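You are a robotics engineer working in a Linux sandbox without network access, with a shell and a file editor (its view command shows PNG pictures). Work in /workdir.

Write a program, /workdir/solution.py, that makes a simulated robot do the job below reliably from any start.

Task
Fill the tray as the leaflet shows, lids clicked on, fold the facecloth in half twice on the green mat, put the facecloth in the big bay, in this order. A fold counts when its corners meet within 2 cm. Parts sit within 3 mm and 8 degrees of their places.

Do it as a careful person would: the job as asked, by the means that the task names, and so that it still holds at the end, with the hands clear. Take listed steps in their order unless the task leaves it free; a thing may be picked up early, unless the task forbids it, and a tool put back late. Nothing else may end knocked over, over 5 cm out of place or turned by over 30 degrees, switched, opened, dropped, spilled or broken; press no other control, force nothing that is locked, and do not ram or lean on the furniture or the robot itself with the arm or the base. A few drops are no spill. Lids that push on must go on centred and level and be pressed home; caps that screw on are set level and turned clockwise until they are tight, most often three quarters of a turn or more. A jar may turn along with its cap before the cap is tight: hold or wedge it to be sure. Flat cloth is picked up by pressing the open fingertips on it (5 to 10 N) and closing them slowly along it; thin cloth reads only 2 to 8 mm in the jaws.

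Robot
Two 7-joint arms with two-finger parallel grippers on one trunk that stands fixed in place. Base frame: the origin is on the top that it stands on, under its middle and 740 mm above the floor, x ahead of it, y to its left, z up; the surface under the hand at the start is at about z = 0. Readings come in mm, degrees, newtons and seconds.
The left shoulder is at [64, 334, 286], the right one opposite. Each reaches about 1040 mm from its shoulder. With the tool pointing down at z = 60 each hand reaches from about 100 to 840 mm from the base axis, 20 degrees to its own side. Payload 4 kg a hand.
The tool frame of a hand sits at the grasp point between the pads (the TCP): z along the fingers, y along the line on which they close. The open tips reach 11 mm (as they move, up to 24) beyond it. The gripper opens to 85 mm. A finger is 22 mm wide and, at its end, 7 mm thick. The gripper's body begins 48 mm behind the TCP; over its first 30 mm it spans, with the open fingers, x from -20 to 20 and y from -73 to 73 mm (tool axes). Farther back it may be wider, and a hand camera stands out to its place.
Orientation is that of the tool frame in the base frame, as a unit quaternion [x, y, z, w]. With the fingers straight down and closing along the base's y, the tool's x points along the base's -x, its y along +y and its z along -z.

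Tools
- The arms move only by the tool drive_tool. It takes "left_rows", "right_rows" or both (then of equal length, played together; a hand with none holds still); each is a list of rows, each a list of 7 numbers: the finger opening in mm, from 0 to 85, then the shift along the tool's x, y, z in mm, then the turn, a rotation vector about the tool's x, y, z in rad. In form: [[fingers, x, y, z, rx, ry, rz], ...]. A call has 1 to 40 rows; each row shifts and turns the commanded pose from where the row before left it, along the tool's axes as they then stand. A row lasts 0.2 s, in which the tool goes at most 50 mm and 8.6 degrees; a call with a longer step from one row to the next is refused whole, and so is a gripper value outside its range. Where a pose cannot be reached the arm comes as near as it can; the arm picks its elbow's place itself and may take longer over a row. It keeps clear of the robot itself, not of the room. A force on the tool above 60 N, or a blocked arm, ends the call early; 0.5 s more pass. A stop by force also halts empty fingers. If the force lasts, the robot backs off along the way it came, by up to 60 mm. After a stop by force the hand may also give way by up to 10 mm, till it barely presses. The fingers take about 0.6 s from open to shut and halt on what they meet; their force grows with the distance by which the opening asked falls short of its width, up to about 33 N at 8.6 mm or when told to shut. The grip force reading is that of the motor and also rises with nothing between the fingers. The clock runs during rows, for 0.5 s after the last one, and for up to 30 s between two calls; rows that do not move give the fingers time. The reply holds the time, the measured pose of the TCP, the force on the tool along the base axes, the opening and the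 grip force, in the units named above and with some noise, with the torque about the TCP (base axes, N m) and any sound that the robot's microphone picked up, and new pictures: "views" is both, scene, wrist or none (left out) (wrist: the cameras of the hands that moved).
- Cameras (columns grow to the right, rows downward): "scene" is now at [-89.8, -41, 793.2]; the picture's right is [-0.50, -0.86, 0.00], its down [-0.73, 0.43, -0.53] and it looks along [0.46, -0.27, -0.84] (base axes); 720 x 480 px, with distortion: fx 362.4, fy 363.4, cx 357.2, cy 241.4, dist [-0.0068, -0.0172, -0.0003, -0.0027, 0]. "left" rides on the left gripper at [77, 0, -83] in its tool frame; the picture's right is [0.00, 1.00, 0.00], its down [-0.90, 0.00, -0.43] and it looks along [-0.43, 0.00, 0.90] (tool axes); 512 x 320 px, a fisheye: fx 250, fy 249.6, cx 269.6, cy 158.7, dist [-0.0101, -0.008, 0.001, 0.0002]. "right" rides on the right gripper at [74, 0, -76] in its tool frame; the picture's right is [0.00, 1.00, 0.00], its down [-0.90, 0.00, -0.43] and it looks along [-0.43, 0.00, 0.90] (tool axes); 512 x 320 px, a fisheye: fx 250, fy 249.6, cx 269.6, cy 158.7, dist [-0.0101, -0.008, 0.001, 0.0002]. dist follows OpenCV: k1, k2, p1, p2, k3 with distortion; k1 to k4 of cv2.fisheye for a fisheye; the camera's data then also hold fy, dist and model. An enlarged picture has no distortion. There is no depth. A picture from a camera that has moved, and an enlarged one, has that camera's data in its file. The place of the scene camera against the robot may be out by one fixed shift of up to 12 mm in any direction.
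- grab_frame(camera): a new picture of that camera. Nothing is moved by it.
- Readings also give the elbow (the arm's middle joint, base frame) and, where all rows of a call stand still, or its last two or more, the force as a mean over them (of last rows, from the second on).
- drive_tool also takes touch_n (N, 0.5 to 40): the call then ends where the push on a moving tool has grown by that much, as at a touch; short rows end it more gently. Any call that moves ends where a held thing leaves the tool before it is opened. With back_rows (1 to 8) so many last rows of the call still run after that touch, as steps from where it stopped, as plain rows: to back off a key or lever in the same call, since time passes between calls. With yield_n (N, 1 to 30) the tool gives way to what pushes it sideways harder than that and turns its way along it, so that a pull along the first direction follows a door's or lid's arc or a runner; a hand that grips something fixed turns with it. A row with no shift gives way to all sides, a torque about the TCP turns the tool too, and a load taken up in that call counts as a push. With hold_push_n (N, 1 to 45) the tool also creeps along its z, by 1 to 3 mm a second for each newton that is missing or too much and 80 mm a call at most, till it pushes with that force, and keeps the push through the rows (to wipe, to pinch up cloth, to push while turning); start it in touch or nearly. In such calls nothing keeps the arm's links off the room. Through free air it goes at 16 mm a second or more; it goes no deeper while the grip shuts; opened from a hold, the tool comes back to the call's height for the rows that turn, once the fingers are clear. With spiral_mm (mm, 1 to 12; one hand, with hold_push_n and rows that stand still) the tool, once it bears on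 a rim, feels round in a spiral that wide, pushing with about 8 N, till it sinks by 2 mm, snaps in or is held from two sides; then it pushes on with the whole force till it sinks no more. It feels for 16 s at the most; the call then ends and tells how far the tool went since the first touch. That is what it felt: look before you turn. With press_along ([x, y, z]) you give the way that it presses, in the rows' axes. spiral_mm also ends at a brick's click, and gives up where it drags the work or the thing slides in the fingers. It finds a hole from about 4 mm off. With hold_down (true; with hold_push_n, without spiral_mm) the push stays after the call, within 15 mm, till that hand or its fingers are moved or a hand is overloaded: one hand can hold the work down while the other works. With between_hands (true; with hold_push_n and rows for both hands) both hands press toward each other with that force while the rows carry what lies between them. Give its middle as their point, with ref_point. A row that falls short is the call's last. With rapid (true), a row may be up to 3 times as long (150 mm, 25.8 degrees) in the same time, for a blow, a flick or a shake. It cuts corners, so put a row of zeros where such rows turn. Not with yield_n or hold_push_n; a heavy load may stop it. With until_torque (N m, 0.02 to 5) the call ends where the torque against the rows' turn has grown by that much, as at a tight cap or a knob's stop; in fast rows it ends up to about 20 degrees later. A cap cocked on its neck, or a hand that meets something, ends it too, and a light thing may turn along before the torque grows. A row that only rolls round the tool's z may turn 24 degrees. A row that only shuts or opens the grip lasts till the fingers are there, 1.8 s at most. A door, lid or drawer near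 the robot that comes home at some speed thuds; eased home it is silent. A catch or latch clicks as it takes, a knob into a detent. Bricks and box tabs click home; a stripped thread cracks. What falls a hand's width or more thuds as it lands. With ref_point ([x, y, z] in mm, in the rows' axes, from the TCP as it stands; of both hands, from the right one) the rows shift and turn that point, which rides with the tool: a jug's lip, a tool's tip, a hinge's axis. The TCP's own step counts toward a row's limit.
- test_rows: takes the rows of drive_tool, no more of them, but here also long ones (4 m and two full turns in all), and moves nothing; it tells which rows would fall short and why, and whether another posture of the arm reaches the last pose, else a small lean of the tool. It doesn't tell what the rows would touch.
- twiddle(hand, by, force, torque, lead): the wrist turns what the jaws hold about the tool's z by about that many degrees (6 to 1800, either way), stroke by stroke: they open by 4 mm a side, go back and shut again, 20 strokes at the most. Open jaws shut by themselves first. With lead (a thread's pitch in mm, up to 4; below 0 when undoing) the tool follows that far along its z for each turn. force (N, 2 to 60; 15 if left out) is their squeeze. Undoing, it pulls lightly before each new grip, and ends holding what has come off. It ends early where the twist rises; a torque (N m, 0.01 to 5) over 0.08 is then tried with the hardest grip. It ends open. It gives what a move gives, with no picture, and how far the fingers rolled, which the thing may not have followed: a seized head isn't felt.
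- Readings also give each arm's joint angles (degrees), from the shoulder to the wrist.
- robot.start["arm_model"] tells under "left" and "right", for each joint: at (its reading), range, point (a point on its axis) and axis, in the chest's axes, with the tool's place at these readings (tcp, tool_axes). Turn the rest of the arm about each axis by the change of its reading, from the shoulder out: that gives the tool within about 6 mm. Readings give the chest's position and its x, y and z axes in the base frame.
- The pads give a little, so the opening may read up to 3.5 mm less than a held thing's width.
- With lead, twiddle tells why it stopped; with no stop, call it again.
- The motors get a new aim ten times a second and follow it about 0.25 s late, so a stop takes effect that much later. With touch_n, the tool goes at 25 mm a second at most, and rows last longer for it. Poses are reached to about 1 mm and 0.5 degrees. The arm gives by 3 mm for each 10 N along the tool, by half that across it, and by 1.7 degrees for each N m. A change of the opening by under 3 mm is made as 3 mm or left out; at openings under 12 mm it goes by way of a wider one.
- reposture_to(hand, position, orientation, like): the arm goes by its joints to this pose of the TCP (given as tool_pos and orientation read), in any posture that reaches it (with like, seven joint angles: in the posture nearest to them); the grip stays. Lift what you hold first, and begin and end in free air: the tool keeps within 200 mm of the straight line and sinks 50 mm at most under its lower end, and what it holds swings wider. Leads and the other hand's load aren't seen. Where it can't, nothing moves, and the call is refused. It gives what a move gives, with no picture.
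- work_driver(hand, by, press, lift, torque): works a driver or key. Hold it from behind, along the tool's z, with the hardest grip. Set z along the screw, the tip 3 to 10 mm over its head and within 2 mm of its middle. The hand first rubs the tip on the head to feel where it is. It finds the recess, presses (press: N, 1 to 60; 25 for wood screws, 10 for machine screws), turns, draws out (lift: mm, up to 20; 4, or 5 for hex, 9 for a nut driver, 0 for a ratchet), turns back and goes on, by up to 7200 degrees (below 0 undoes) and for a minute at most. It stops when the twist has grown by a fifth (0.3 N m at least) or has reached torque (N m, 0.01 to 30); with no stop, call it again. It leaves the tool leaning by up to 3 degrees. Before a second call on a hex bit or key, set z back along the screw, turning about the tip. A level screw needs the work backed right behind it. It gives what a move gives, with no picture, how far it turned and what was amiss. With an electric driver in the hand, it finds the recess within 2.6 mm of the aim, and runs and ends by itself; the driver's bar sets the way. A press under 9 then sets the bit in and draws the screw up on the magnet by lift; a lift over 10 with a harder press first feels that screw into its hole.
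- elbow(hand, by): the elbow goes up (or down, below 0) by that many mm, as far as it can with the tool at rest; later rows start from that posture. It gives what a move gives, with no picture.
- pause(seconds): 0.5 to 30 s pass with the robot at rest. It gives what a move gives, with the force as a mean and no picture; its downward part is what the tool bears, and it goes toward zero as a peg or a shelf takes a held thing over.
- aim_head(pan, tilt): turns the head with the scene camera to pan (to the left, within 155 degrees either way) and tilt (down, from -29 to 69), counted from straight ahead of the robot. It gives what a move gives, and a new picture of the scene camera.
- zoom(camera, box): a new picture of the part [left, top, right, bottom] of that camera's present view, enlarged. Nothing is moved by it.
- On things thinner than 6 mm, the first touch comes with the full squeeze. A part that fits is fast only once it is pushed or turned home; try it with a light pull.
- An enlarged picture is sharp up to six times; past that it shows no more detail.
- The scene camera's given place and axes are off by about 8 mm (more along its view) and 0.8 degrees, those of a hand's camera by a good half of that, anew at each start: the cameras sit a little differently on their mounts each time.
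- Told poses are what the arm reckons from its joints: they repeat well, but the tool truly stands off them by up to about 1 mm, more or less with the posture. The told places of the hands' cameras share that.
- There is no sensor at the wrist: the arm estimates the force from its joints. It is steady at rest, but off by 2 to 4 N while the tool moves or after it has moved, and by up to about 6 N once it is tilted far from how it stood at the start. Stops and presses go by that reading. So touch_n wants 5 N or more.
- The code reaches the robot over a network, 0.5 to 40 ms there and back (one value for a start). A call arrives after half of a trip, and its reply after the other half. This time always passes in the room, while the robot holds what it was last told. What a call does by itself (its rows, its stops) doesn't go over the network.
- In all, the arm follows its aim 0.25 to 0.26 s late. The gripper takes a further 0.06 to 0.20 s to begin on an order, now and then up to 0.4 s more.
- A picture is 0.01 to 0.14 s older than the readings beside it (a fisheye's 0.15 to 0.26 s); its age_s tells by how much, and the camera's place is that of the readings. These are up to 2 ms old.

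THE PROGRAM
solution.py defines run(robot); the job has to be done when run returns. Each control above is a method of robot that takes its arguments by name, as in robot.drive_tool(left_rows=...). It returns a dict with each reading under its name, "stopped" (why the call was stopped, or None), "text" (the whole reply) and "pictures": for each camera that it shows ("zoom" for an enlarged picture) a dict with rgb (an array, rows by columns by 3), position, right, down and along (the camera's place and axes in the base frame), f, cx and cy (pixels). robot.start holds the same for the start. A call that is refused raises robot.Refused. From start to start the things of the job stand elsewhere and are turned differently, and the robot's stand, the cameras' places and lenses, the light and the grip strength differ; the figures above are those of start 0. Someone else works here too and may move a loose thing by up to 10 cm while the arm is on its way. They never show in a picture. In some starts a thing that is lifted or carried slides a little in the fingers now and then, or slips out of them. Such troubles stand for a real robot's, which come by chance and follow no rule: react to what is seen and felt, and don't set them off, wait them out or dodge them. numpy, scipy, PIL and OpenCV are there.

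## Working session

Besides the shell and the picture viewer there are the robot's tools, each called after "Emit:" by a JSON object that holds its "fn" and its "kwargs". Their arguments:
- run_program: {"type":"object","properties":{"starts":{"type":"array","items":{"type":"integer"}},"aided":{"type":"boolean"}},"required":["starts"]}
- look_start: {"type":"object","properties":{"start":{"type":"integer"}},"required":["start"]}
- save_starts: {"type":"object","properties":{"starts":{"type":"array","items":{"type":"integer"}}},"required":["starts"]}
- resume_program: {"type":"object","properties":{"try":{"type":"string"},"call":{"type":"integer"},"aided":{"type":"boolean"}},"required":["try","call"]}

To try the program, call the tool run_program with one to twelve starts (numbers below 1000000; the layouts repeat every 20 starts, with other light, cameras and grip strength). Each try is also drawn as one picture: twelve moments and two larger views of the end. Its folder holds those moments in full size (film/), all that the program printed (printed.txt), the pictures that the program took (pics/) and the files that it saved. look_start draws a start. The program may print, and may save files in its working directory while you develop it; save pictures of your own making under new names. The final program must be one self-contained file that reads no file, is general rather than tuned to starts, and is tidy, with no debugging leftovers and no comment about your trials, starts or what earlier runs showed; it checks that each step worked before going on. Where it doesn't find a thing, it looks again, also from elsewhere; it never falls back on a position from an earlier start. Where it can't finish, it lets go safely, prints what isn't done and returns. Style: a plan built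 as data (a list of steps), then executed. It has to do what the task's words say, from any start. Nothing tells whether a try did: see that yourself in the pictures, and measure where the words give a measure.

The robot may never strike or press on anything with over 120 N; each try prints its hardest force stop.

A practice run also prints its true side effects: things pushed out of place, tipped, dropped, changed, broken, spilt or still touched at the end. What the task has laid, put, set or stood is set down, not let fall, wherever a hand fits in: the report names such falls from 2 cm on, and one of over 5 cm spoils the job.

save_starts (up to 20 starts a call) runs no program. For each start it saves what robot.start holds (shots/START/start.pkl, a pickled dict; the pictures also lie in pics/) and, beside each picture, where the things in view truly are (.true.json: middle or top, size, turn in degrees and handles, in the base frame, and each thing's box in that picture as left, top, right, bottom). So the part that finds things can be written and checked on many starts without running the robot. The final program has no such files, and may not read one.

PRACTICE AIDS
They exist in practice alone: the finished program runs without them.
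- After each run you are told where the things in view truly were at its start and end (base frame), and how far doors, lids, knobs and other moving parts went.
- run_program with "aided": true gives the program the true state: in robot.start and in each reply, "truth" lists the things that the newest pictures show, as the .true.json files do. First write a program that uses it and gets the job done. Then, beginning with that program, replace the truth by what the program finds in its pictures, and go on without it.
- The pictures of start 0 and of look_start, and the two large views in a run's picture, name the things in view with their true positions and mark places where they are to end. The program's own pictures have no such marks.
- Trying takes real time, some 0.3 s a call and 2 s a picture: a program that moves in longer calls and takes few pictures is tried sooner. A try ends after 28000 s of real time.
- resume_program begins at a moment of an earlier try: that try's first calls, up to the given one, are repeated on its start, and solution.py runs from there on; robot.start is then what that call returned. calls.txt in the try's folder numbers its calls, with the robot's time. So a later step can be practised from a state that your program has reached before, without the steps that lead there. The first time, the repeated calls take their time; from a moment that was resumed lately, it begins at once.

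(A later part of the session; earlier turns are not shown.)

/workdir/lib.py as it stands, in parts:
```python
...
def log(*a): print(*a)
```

```bash
cd /workdir; for s in 1; do echo "== $s"; sed -n '/^park_right/,$p' runs/015_start$s/log.txt | sed -E 's/T\[\[[^ ]*\]\] //; s/array//g' | cut -c1-200 | head -50; done; tail -qn3 runs/015*/log.txt | cut -c1-200
```

```text
== 1
park_right 23 57.1 92.05
spot green mat 0.67 0.32 0.29 0.34 0.32 TRUE[-0.5 1.3 -0.1] yaw 0 tilt None/0
find_mat 25 65.3 109.85
  see area 0.24 (-127,-101|0.0) (-152,-7|0.1) (-176,34|0.5) (20,96|0.1) (-76,-95|0.0) n27 D[83 56 196 177] open 0.24 top 52.0 
  tip left [-176. 34.] 0.51
  pinch left [144.7 -25.2 33.3] 8.3 [-1.3 0. 7.9]
   lifted 8.0 n33 D[96 63 202 185] open 0.24 top 49.0 l0:42
  see area 0.43 (-140,27|1.0) (-199,246|0.4) (-33,233|0.0) (82,197|0.0) (-30,104|0.0) n37 D[223 277 117 252] open 0.47 top 74.0 l0:39
  tip right [82. 197.] 0.0
  pinch right [359.1 140.1 30.1] 3.2 [3.3 1. 5.9]
   lifted 2.9 n42 D[223 266 106 255] open 0.47 top 74.0 l0:39 r2:13
  taut 326.0 stopped in row 12 (right hand): the force on the tool changed by as much as was asked; the commanded pose now lies on the row's line, as far along as the tool got (([2., -2., 0.]), 7.2) (
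  # 46 left hand out of reach, approached as far as the arm can : row 16 (row 16: the arm would meet the other arm; short by 6.0 mm and 0.0 degrees)
  # 48 left hand out of reach, approached as far as the arm can : row 1 (row 1: the arm would meet the other arm; short by 6.0 mm and 0.0 degrees)
  # 49 left hand out of reach, approached as far as the arm can : row 1 (row 1: the arm would meet the other arm; short by 15.0 mm and 0.0 degrees)
  see area 0.14 (-67,-61|0.0) (-124,5|0.3) (-92,50|0.1) (3,34|0.6) n50 D[117 191 170 200] open 0.37 top 107.0 r2:17
  tip left [-92. 50.] 0.1
  # 51 left hand out of reach, approached as far as the arm can : row 1 (row 1: the arm would meet the other arm; short by 14.0 mm and 0.0 degrees)
  # 52 left hand out of reach, approached as far as the arm can : row 1 (row 1: the arm would meet the other arm; short by 15.0 mm and 0.0 degrees)
  see area 0.14 (-67,-61|0.0) (-124,6|0.3) (-93,50|0.1) (3,34|0.6) n53 D[117 191 170 200] open 0.37 top 107.0 r2:17
  tip left [-93. 50.] 0.11
  # 54 left hand out of reach, approached as far as the arm can : row 1 (row 1: the arm would meet the other arm; short by 14.0 mm and 0.0 degrees)
  # 55 left hand out of reach, approached as far as the arm can : row 1 (row 1: the arm would meet the other arm; short by 15.0 mm and 0.0 degrees)
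  see area 0.14 (-67,-61|0.0) (-124,5|0.3) (-93,50|0.1) (3,34|0.6) n56 D[117 191 170 200] open 0.37 top 107.0 r2:17
  tip left [-93. 50.] 0.11
  # 57 left hand out of reach, approached as far as the arm can : row 1 (row 1: the arm would meet the other arm; short by 14.0 mm and 0.0 degrees)
  # 58 left hand out of reach, approached as far as the arm can : row 1 (row 1: the arm would meet the other arm; short by 15.0 mm and 0.0 degrees)
  see area 0.14 (-67,-61|0.0) (-124,6|0.3) (-92,50|0.1) (3,34|0.6) n59 D[117 191 170 200] open 0.37 top 107.0 r2:17
  tip left [-92. 50.] 0.1
  # 60 left hand out of reach, approached as far as the arm can : row 1 (row 1: the arm would meet the other arm; short by 14.0 mm and 0.0 degrees)
  # 61 left hand out of reach, approached as far as the arm can : row 1 (row 1: the arm would meet the other arm; short by 15.0 mm and 0.0 degrees)
  see area 0.14 (-67,-61|0.0) (-124,5|0.3) (-93,50|0.1) (2,34|0.5) n62 D[117 191 170 200] open 0.37 top 107.0 r2:17
  tip left [-93. 50.] 0.11
  # 63 left hand out of reach, approached as far as the arm can : row 1 (row 1: the arm would meet the other arm; short by 14.0 mm and 0.0 degrees)
  # 64 left hand out of reach, approached as far as the arm can : row 1 (row 1: the arm would meet the other arm; short by 15.0 mm and 0.0 degrees)
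  see area 0.14 (-66,-61|0.0) (-123,5|0.3) (-92,50|0.1) (3,34|0.6) n65 D[117 191 170 200] open 0.37 top 107.0 r2:17
  tip left [-92. 50.] 0.11
  # 66 left hand out of reach, approached as far as the arm can : row 1 (row 1: the arm would meet the other arm; short by 14.0 mm and 0.0 degrees)
  # 67 left hand out of reach, approached as far as the arm can : row 1 (row 1: the arm would meet the other arm; short by 15.0 mm and 0.0 degrees)
  see area 0.14 (-67,-61|0.0) (-123,5|0.3) (-92,50|0.1) (10,33|0.6) n68 D[117 191 170 200] open 0.37 top 107.0 r2:17
  tip left [-92. 50.] 0.11
  # 69 left hand out of reach, approached as far as the arm can : row 1 (row 1: the arm would meet the other arm; short by 14.0 mm and 0.0 degrees)
  # 70 left hand out of reach, approached as far as the arm can : row 1 (row 1: the arm would meet the other arm; short by 15.0 mm and 0.0 degrees)
  see area 0.14 (-67,-61|0.0) (-124,6|0.3) (-91,51|0.1) (3,34|0.6) n71 D[117 191 170 200] open 0.37 top 107.0 r2:17
  tip left [-91. 51.] 0.1
  # 72 left hand out of reach, approached as far as the arm can : row 1 (row 1: the arm would meet the other arm; short by 14.0 mm and 0.0 degrees)
  # 73 left hand out of reach, approached as far as the arm can : row 1 (row 1: the arm would meet the other arm; short by 15.0 mm and 0.0 degrees)
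  see area 0.14 (-67,-61|0.0) (-123,5|0.3) (-91,51|0.1) (3,34|0.6) n74 D[117 191 170 200] open 0.37 top 107.0 r2:17
  tip left [-91. 51.] 0.1
  # 75 left hand out of reach, approached as far as the arm can : row 1 (row 1: the arm would meet the other arm; short by 14.0 mm and 0.0 degrees)
<run_path>.StepFailed: the facecloth could not be spread

END 164.7 637.67
<run_path>.StepFailed: the facecloth could not be spread

END 448.4 3089.22
<run_path>.StepFailed: the facecloth could not be spread

END 151.9 568.07
<run_path>.StepFailed: the facecloth could not be spread

END 281.9 1767.6
```

```bash
cd /workdir && cat > cl.sh <<'E'
# compact cloth log
sed -n '/^find_mat/,$p' runs/$1/log.txt | sed -E 's/T\[\[[^ ]*\]\] //; s/array//g; s/: the force on the tool changed.*tool got//; s/hand out of reach, approached as far as the arm can ://; s/the arm would //; s/ top [0-9.]*//; s/\.0([] ,]|$)/\1/g' | cut -c1-${2:-190}
E
for s in 3 18; do echo == $s; bash cl.sh 015_start$s | grep -vE "^  (pinch|tip)" | head -21; done; bash cl.sh 015_start2 | grep -E "#|taut" | head -3; bash cl.sh 015_start1 | grep taut
```

```text
== 3
find_mat 25 65.6 116.31
  see area 0.24 (-155,-62|0.0) (-146,73|0.6) (-32,116|0.0) (65,47|0.2) n27 D[85 60 218 180] open 0.23 
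   lifted 6 n33 D[115 65 221 185] open 0.24 l0:43
  see area 0.42 (-95,60|0.0) (-235,157|0.4) (-212,227|0.3) (-23,219|0.1) (3,176|0.0) (30,150|0.0) (79,75|0.8) (-20,28|0.2) n37 D[246 164 169 266] open 0.44 l0:41
  STOP 42 stopped in row 4 (right hand): the held thing left the tool; the commanded pose is now the measured one
  # 42 stopped in row 4 (right hand) : the held thing left the tool; the commanded pose is now the measured one
   lifted 0 n42 D[249 160 169 267] open 0.45 l0:40 r2:28
  see area 0.42 (-18,29|0.2) (-89,59|0.0) (-232,156|0.4) (-209,228|0.4) (-22,218|0.1) (34,149|0.0) (79,72|0.9) n44 D[249 160 169 267] open 0.45 l0:40
  STOP 49 stopped in row 4 (right hand): the held thing left the tool; the commanded pose is now the measured one
  # 49 stopped in row 4 (right hand) : the held thing left the tool; the commanded pose is now the measured one
   lifted 0 n49 D[251 161 173 268] open 0.45 l0:40 r2:31
  see area 0.42 (-84,58|0.0) (-231,158|0.4) (-208,228|0.3) (-20,221|0.2) (9,177|0.0) (36,150|0.0) (84,72|0.8) (-15,30|0.2) n51 D[251 161 173 268] open 0.45 l0:40
   lifted 0 n56 D[252 159 177 268] open 0.45 l0:40 r2:31
  see area 0.42 (-82,59|0.0) (-230,158|0.4) (-207,228|0.3) (-20,224|0.2) (11,178|0.0) (85,72|0.8) (-13,32|0.2) n58 D[252 159 177 268] open 0.45 l0:40
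   lifted 2.9 n63 D[255 145 168 269] open 0.44 l0:40 r2:5
  STOP 64 stopped in row 5 (right hand): the held thing left the tool; the commanded pose is now the measured one
  # 64 stopped in row 5 (right hand) : the held thing left the tool; the commanded pose is now the measured one
  taut 336.59 None (([0., 2., -2.]), 4.8) (([-0., 2., 0.]), 0.0) n66 D[276 120 171 261] open 0.09 l0:41 r0:372
  # 67 left  row 14 (row 14: meet the other arm; short by 7 mm and 0 degrees)
  see area 0.33 (-183,-64|0.0) (-204,174|0.4) (-65,172|0.2) (-152,-110|0.5) n71 D[204 46 130 199] open 0.34 r1:328
   lifted 6.7 n77 D[209 43 116 203] open 0.32 l3:26 r1:484
== 18
find_mat 25 66.1 100.89
  see area 0.22 (-167,-38|0.0) (-145,77|0.0) (-123,122|0.3) (-69,112|0.0) (38,47|0.2) (27,19|0.1) (-80,-36|0.0) n27 D[110 60 192 185] open 0.21 
   lifted 2.8 n33 D[112 65 206 198] open 0.22 l0:45
  see area 0.41 (-226,186|0.1) (-203,256|0.4) (91,200|0.4) (106,134|0.6) (-8,67|0.1) n37 D[228 66 122 175] open 0.41 l0:63
   lifted 4 n42 D[229 85 140 176] open 0.4 l0:63 r2:16
  taut 334.61 None (([1., -0., -1.]), 2.8) (([-1., -1., -0.]), 4.0) n45 D[276 230 225 221] open 0.17 l0:62 r2:13
  # 46 left  row 13 (row 13: meet the other arm; short by 10 mm and 0 degrees)
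  see area 0.34 (253,-77|0.1) (-103,12|0.2) (105,89|0.9) (298,-45|0.0) n50 D[218 178 181 165] open 0.27 r2:13
   lifted 4 n55 D[212 161 182 166] open 0.27 l1:5 r2:13
  taut 210.82 stopped in row 12 (left hand) (([2., -1., -0.]), 3.5) (([-2., 1., 1.]), 4.0) n58 D[251 202 252 289] open 0.13 l1:6 r2:12
  # 59 left  row 13 (row 13: meet the other arm; short by 23 mm and 0 degrees)
  see area 0.54 (-77,-68|0.3) (-133,118|1.0) (159,83|0.9) (171,-42|0.3) n63 D[134 210 170 287] open 0.52 r2:13
   lifted 0 n68 D[132 214 173 286] open 0.51 l0:31 r2:13
  see area 0.54 (-78,-68|0.3) (-137,120|0.8) (155,89|0.9) (173,-42|0.2) n70 D[132 214 173 286] open 0.51 r2:13
   lifted 2.5 n75 D[109 217 175 267] open 0.5 l0:3 r2:13
  STOP 76 stopped in row 11 (left hand): the held thing left the tool; the commanded pose is now the measured one
  # 76 stopped in row 11 (left hand) : the held thing left the tool; the commanded pose is now the measured one
  taut 333.54 None (([1., -1., -1.]), 0.0) (([-0., -1., -1.]), 4.0) n78 D[108 242 255 174] open 0.15 l2:322 r2:12
  # 79 left  row 14 (row 14: meet the other arm; short by 10 mm and 0 degrees)
  see area 0.41 (226,-37|0.0) (137,127|0.0) (114,210|0.9) (271,218|0.1) (307,-40|0.1) n83 D[80 194 172 179] open 0.32 r2:13
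   lifted 0 n88 D[81 196 172 181] open 0.32 l0:30 r2:13
  taut 334.96 None (([1., -2., 0.]), 3.3) (([0., 2., -0.]), 2.9) n45 D[245 237 237 100] open 0.21 l2:27 r0:21
  # 46 left  row 15 (row 15: meet the other arm; short by 4 mm and 0 degrees)
  # 48 left  row 1 (row 1: meet the other arm; short by 6 mm and 0 degrees)
  taut 326 stopped in row 12 (right hand) (([2., -2., 0.]), 7.2) (([-1., 2., -1.]), 2.9) n45 D[264 247 96 263] open 0.2 l0:38 r2:17
```

```bash
cd /workdir && ls && wc -l src/*.py dev/*.py
```

```text
__pycache__
build.py
cl.sh
dev
dev0.py
ed.py
fitdims.py
lib.py
lint.py
m1.py
mock.py
mont.py
mounts.pkl
off.py
pics
runs
shots
solution.py
src
start0
t1.py
t10.py
t11.py
t12.py
t13.py
t14.py
t15.py
t2.py
t3.py
t4.py
t5.py
t6.py
t7.py
t8.py
t9.py
truth.py
v
  107 src/a_base.py
  113 src/a_pictures.py
  183 src/b_robot.py
  258 src/c_shapes.py
  242 src/d_fit.py
  268 src/e_bench.py
  291 src/f_parts.py
  320 src/g_cloth.py
   51 dev/common.py
   23 dev/e1.py
   15 dev/e2.py
   25 dev/e3.py
   23 dev/e4.py
    9 dev/e5.py
   14 dev/e6.py
    8 dev/e7.py
 1950 total
```

```bash
cd /workdir && cat src/a_base.py src/a_pictures.py src/b_robot.py
```

```text
"""Packs a wash set: fills the tray, folds the facecloth twice and lays it in the big bay."""
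import functools
import itertools
from dataclasses import dataclass

import cv2
import numpy as np
from scipy import ndimage, optimize
from scipy.spatial.transform import Rotation

UP = np.array([0.0, 0.0, 1.0])


class StepFailed(Exception):
    """A step could not be done, or its check did not pass."""


# ---------------------------------------------------------------- geometry

def unit(v):
    v = np.asarray(v, float)
    return v / np.maximum(np.linalg.norm(v, axis=-1, keepdims=True), 1e-9)


def norm(v):
    return float(np.linalg.norm(v))


def wrap(angle, period=360.0):
    return (angle + period / 2) % period - period / 2


def heading(v):
    return float(np.degrees(np.arctan2(v[1], v[0])))


def toward(angle):
    return np.array([np.cos(np.radians(angle)), np.sin(np.radians(angle)), 0.0])


def at_height(p, z):
    return np.array([p[0], p[1], z], float)


def turn(vector):
    return Rotation.from_rotvec(vector).as_matrix()


def turn_z(angle):
    return turn(UP * np.radians(angle))


def turn_between(a, b):
    """The rotation vector, in the axes of a, that takes the axes a to the axes b."""
    return Rotation.from_matrix(a.T @ b).as_rotvec()


def hand_axes(facing, lean=0.0, lean_to=0.0):
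    """Fingers down with the camera toward `facing`; the wrist then leans by `lean` toward `lean_to`."""
    x = toward(facing)
    down = np.column_stack([x, np.cross(-UP, x), -UP])
    return turn(toward(lean_to + 90) * np.radians(lean)) @ down


def split_axes(axes):
    """A hand's axes as its facing and its lean (a rotation vector)."""
    axis = np.cross(-UP, axes[:, 2])
    lean = unit(axis) * np.arctan2(norm(axis), -axes[2, 2])
    return heading(turn(-lean) @ axes[:, 0]), lean


class Pose:
    """A place with axes. `pose @ x` takes points or another pose from its frame to the outer one."""

    def __init__(self, at=(0, 0, 0), axes=None):
        self.at = np.array(at, float)
        self.axes = np.eye(3) if axes is None else axes

    def __matmul__(self, other):
        if isinstance(other, Pose):
            return Pose(self @ other.at, self.axes @ other.axes)
        return np.asarray(other, float) @ self.axes.T + self.at

    @property
    def inverse(self):
        return Pose(-self.at @ self.axes, self.axes.T)

    @property
    def yaw(self):
        return heading(self.axes[:, 0])

    @property
    def tilt(self):
        return float(np.degrees(np.arccos(np.clip(self.axes[2, 2], -1, 1))))

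    def shifted(self, by):
        return Pose(self.at + by, self.axes)

    def raised(self, by):
        return self.shifted(UP * by)

    def angle_to(self, other):
        return float(np.degrees(norm(turn_between(self.axes, other.axes))))


def standing(x, y, z=0.0, yaw=0.0):
    return Pose((x, y, z), turn_z(yaw))


# ---------------------------------------------------------------- pictures

class View:
    """An undistorted picture of a hand's camera. Its pose follows that camera's mount correction."""

    def __init__(self, picture, hand):
        self.rgb = np.asarray(picture["rgb"], np.uint8)
        self.f = float(picture["f"])
        self.middle = np.array([picture["cx"], picture["cy"]], float)
        self.told_eye = np.array(picture["position"], float)
        self.told_axes = camera_axes(picture)
        self.mount, self.table_tint = hand.mount, hand.table_tint
        self.tool = Pose(hand.pose.at, self.told_axes @ hand.camera.axes.T)
        self.opening = hand.width
        self.other_hand = hand.other.bodies()
        self.memo = {}

    @property
    def eye(self):
        return self.told_eye + self.told_axes @ self.mount[:3]

    @property
    def axes(self):
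        return self.told_axes @ turn(np.radians(self.mount[3:]))

    def project(self, points):
        local = (np.asarray(points, float) - self.eye) @ self.axes
        return local[..., :2] / np.maximum(local[..., 2:], 1e-3) * self.f + self.middle

    def rays(self, pixels):
        flat = (np.asarray(pixels, float) - self.middle) / self.f
        return unit(np.concatenate([flat, np.ones_like(flat[..., :1])], -1) @ self.axes.T)

    def on_level(self, pixels, z):
        rays, eye = self.rays(pixels), self.eye
        return eye + rays * (z - eye[2]) / np.minimum(rays[..., 2:], -1e-3)

    def frames(self, pixels, border=2):
        size = np.array(self.rgb.shape[1::-1])
        return np.all((pixels >= border) & (pixels <= size - 1 - border), -1)


def camera_axes(picture):
    return Rotation.from_matrix(np.column_stack([picture[k] for k in ("right", "down", "along")])).as_matrix()


def sample(image, pixels):
    """Bilinear values of an image at an array of (column, row) pixels."""
    flat = np.clip(pixels, -1e4, 1e4).astype(np.float32).reshape(-1, 2)
    grid = np.concatenate([flat, np.zeros((1024 - len(flat) % 1024, 2), np.float32)]).reshape(-1, 1024, 2)
    values = cv2.remap(image, grid, None, cv2.INTER_LINEAR, borderMode=cv2.BORDER_REPLICATE)
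    return values.reshape((-1,) + image.shape[2:])[:len(flat)].reshape(pixels.shape[:-1] + image.shape[2:])


def disc(radius):
    return cv2.getStructuringElement(cv2.MORPH_ELLIPSE, (2 * radius + 1,) * 2)


def per_view(function):
    """Works a picture's derived map out only once."""
    @functools.wraps(function)
    def remembered(view, *arguments):
        if (function, arguments) not in view.memo:
            view.memo[function, arguments] = function(view, *arguments)
        return view.memo[function, arguments]
    return remembered


def tints(rgb):
    """Logs of red over green, of green over blue and of the brightness."""
    logs = np.log(cv2.GaussianBlur(rgb.astype(np.float32), (0, 0), 1) + 6)
    return np.dstack([logs[..., 0] - logs[..., 1], logs[..., 1] - logs[..., 2], logs.max(2)])


def usual_tint(rgb):
    """A first guess of the table's tint: the middle of the brighter half of a picture."""
    values = tints(np.asarray(rgb)).reshape(-1, 3)
    return np.median(values[values[:, 2] > np.median(values[:, 2])], 0)


# Each paint against the table: its palest tint, its deepest tint, a tolerance, and its range of brightness.
PAINTS = {
    "wood": ((0.14, 0.19), (0.25, 0.37), 0.06, (-1.3, 1.0)),
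    "brown": ((0.14, 0.08), (0.32, 0.26), 0.05, (-2.0, -0.2)),
    "horn": ((0.22, 0.10), (0.45, 0.32), 0.07, (-3.0, -0.7)),
    "teal": ((-0.3, 0.02), (-0.9, 0.09), 0.08, (-1.2, 1.0)),
    "mat": ((-0.26, -0.02), (-0.34, -0.02), 0.06, (-2.0, -0.4)),
    "cream": ((0.02, 0.05), (0.04, 0.10), 0.03, (0.0, 1.0)),
    "blue": ((-0.22, -0.33), (-0.7, -0.8), 0.09, (-1.6, 0.6)),
    "sky": ((-0.15, -0.17), (-0.3, -0.33), 0.05, (-0.9, 1.0)),
    "orange": ((0.21, 0.42), (0.4, 1.3), 0.07, (-0.8, 1.0)),
    "red": ((0.35, 0.0), (1.2, 0.0), 0.1, (-1.2, 1.0)),
    "white": ((-0.01, -0.04), (-0.02, -0.1), 0.05, (-0.6, 1.0)),
    "paper": ((-0.02, -0.1), (0.08, 0.08), 0.06, (-0.3, 1.0)),
    "": ((0.0, 0.0), (0.1, 0.1), 0.1, (-3.0, 1.0)),
}


@per_view
def tint_map(view):
    return tints(view.rgb) - view.table_tint.astype(np.float32)


@per_view
def paint_map(view, paint):
    """For each pixel, from 0 to 1, how much it looks like this paint."""
    pale, deep, tolerance, brightness = (np.float32(value) for value in PAINTS[paint])
    tint, light = tint_map(view)[..., :2] - pale, tint_map(view)[..., 2]
    share = np.clip(tint @ (deep - pale) / np.sum((deep - pale) ** 2), 0, 1)
    miss = np.sum((tint - share[..., None] * (deep - pale)) ** 2, -1) / tolerance ** 2
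    return np.exp(-0.5 * (miss + ((light - np.clip(light, *brightness)) / 0.35) ** 2))


# ---------------------------------------------------------------- the robot

UPPER_ARM, FOREARM, WRIST_TO_TCP = 421.0, 314.0, 309.5
ROW_TIME = 0.2
FAST, STEADY, CARRYING, SLOW = 230.0, 130.0, 90.0, 50.0


def tip_reach(opening):
    """How far the fingertips stand beyond the TCP at this opening."""
    return float(np.interp(opening, [0, 20, 40, 60, 70, 85], [24.0, 24.1, 22.5, 19.0, 16.4, 11.0]))


class Hand:
    def __init__(self, rig, side):
        self.rig, self.side = rig, side
        start = rig.robot.start
        points = np.array(start["arm_model"][side]["point"]) + start["chest position"]
        self.shoulder = at_height(points[0], points[1][2])
        self.lens = start["pictures"][side]
        self.camera = self.pose.inverse @ Pose(self.lens["position"], camera_axes(self.lens))
        self.wrist = wrist_shape(self.camera.at)
        self.mount = np.zeros(6)
        self.table_tint = usual_tint(self.lens["rgb"])
        self.fingers = 85.0

    @property
    def other(self):
        return self.rig.left if self is self.rig.right else self.rig.right

    def reading(self, name):
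        return np.array(self.rig.readings[f"{self.side}_{name}"], float)

    @property
    def pose(self):
        return Pose(self.reading("tool_pos"), Rotation.from_quat(self.reading("orientation")).as_matrix())

    @property
    def width(self):
        return float(self.reading("width"))

    @property
    def force(self):
        return self.reading("ft_force")

    def outward(self, point):
        return heading(np.asarray(point) - self.shoulder)

    def wrist_angles(self, pose):
        """The forearm's twist, the wrist's bend and the hand's roll at this pose, with the elbow up."""
        span = pose @ [0, 0, -WRIST_TO_TCP] - self.shoulder
        length, out = norm(span), toward(heading(span))
        cosine = (length ** 2 + FOREARM ** 2 - UPPER_ARM ** 2) / (2 * length * FOREARM)
        dip = np.arccos(np.clip(cosine, -1, 1)) - np.arcsin(span[2] / length)
        forearm = [-UP * np.cos(dip) - out * np.sin(dip), [-out[1], out[0], 0], out * np.cos(dip) - UP * np.sin(dip)]
        (_, _, xz), (_, _, yz), (zx, zy, zz) = np.array(forearm) @ pose.axes
        return np.degrees([np.arctan2(yz, xz), np.arccos(np.clip(zz, -1, 1)), np.arctan2(zy, zx)])

    def roll(self, pose):
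        """How far the camera is turned from facing away from the shoulder; the joint ends at 175."""
        return self.wrist_angles(pose)[2]

    def slack(self, pose):
        """The least room, in mm or degrees, that the joints have at this pose."""
        length = norm(pose @ [0, 0, -WRIST_TO_TCP] - self.shoulder)
        twist, bend, roll = np.abs(self.wrist_angles(pose))
        return min(UPPER_ARM + FOREARM - 6 - length, length - 262, 110 - twist, 114 - bend, bend - 12, 155 - roll)

    def leaned(self, point, facing, room=8):
        """The most upright pose at this point that the arm reaches with some room."""
        poses = [Pose(point, hand_axes(facing, sign * lean, self.outward(point)))
                 for lean in range(0, 61, 3) for sign in (-1, 1)]
        return next((p for p in poses if self.slack(p) >= room), None) or max(poses, key=self.slack)

    def drawn_in(self, pose):
        """This pose, drawn toward the shoulder as far as the arm's length asks."""
        span = pose @ [0, 0, -WRIST_TO_TCP] - self.shoulder
        excess = norm(span[:2]) - np.sqrt(max((UPPER_ARM + FOREARM - 11) ** 2 - span[2] ** 2, 0))
        return pose.shifted(-toward(heading(span)) * max(excess, 0))

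    def between(self, start, goal):
        """The straight way between two poses as a function of the share gone, and its turn in degrees."""
        (facing, lean), (goal_facing, goal_lean) = split_axes(start.axes), split_axes(goal.axes)
        rolled = self.roll(goal) - self.roll(start)
        swing = rolled + wrap(goal_facing - facing - rolled)

        def pose_at(share):
            return Pose(start.at + (goal.at - start.at) * share,
                        turn(lean + (goal_lean - lean) * share) @ hand_axes(facing + swing * share))
        return pose_at, abs(swing) * 0.3 + np.hypot(swing * 0.7, np.degrees(norm(goal_lean - lean)))

    def move(self, *poses, speed=FAST, fingers=None, rest=0, **options):
        if fingers is not None:
            self.fingers = float(np.clip(fingers, 0, 85))
        return self.rig.move({self: poses}, speed, rest, **options)

    def shift(self, by, **options):
        return self.move(self.pose.shifted(by), **options)

    def settle_at(self, pose, within=0.35):
        """Goes to a pose nearby and takes out what is left of the error."""
        for _ in range(3):
            if norm(self.pose.at - pose.at) < within and self.pose.angle_to(pose) < 0.4:
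                break
            self.move(pose, speed=SLOW, rest=1)

    def set_fingers(self, opening, rows=1, rest=1, **options):
        steps = list(np.linspace(min(self.width, 85), opening, rows + 1)[1:]) + [opening] * rest
        self.fingers = float(opening)
        return self.rig.drive({self: [[w, 0, 0, 0, 0, 0, 0] for w in np.clip(steps, 0, 85)]}, **options)

    def stay(self, rows, **options):
        return self.rig.drive({self: [[self.fingers, 0, 0, 0, 0, 0, 0]] * rows}, **options)

    def press_down(self, force, rows, **options):
        return self.stay(rows, hold_push_n=force, press_along=(-UP @ self.pose.axes).tolist(), **options)

    def bodies(self):
        return [(gripper_shape(round(self.width)), self.pose), (self.wrist, self.pose)]

    def look(self, point=None, radius=None):
        """An enlarged picture around a point, or a wide one of all that lies before the fingers."""
        height, width = self.lens["rgb"].shape[:2]
        middle, half = np.array([self.lens["cx"], 140.0]), 140.0
        if point is not None:
            local = (self.pose @ self.camera).inverse @ point - self.mount[:3]
            off_axis = np.arctan2(norm(local[:2]), local[2])
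            middle = unit(local[:2]) * off_axis * self.lens["f"] + [self.lens["cx"], self.lens["cy"]]
            half = float(np.clip(self.lens["f"] * np.arctan2(radius, norm(local)), 36, 150))
        middle = np.clip(middle, half, [width - half, height - half])
        box = [int(round(v)) for v in (*(middle - half), *(middle + half))]
        return View(self.rig.call("zoom", camera=self.side, box=box)["pictures"]["zoom"], self)


class Rig:
    """The robot with its latest readings."""

    def __init__(self, robot):
        self.robot = robot
        self.readings = dict(robot.start)
        self.clicks = 0
        self.left, self.right = Hand(self, "left"), Hand(self, "right")

    def call(self, name, **arguments):
        try:
            reply = getattr(self.robot, name)(**arguments)
        except self.robot.Refused as refusal:
            raise StepFailed(f"the robot refused {name}: {refusal}") from None
        self.readings.update(reply)
        self.clicks += any(sound in str(reply.get("heard")) for sound in ("click", "snap"))
        return reply

    def drive(self, rows, **options):
        """Plays rows for one hand or both; returns the reply of the last call made."""
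        for first in range(0, len(next(iter(rows.values()))), 40):
            lists = {f"{hand.side}_rows": np.array(r[first:first + 40], float).tolist() for hand, r in rows.items()}
            reply = self.call("drive_tool", **lists, **options)
            if reply["stopped"]:
                break
        return reply

    def move(self, paths, speed=FAST, rest=0, **options):
        """Takes each hand through its poses, all in step, easing in and out."""
        last = {hand: hand.pose for hand in paths}
        rows = {hand: [] for hand in paths}
        legs = list(zip(*paths.values()))
        for number, goals in enumerate(legs):
            ways = {hand: hand.between(last[hand], goal) for hand, goal in zip(paths, goals)}
            count = max(max(norm(way(1).at - way(0).at) / (speed * ROW_TIME), angle / np.clip(speed / 20, 3, 7.5))
                        for way, angle in ways.values())
            steps = [1.0] * max(1, int(np.ceil(count)))
            if speed > SLOW and count > 0.6:
                steps = [0.45] * (number == 0) + steps + [0.6, 0.25] * (number == len(legs) - 1)
            for share in np.cumsum(steps) / sum(steps):
                for hand, (way, _) in ways.items():
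                    pose = way(share)
                    rows[hand].append([hand.fingers, *(last[hand].inverse @ pose.at),
                                       *turn_between(last[hand].axes, pose.axes)])
                    last[hand] = pose
        for hand in paths:
            rows[hand] += [[hand.fingers, 0, 0, 0, 0, 0, 0]] * rest
        return self.drive(rows, **options)
```

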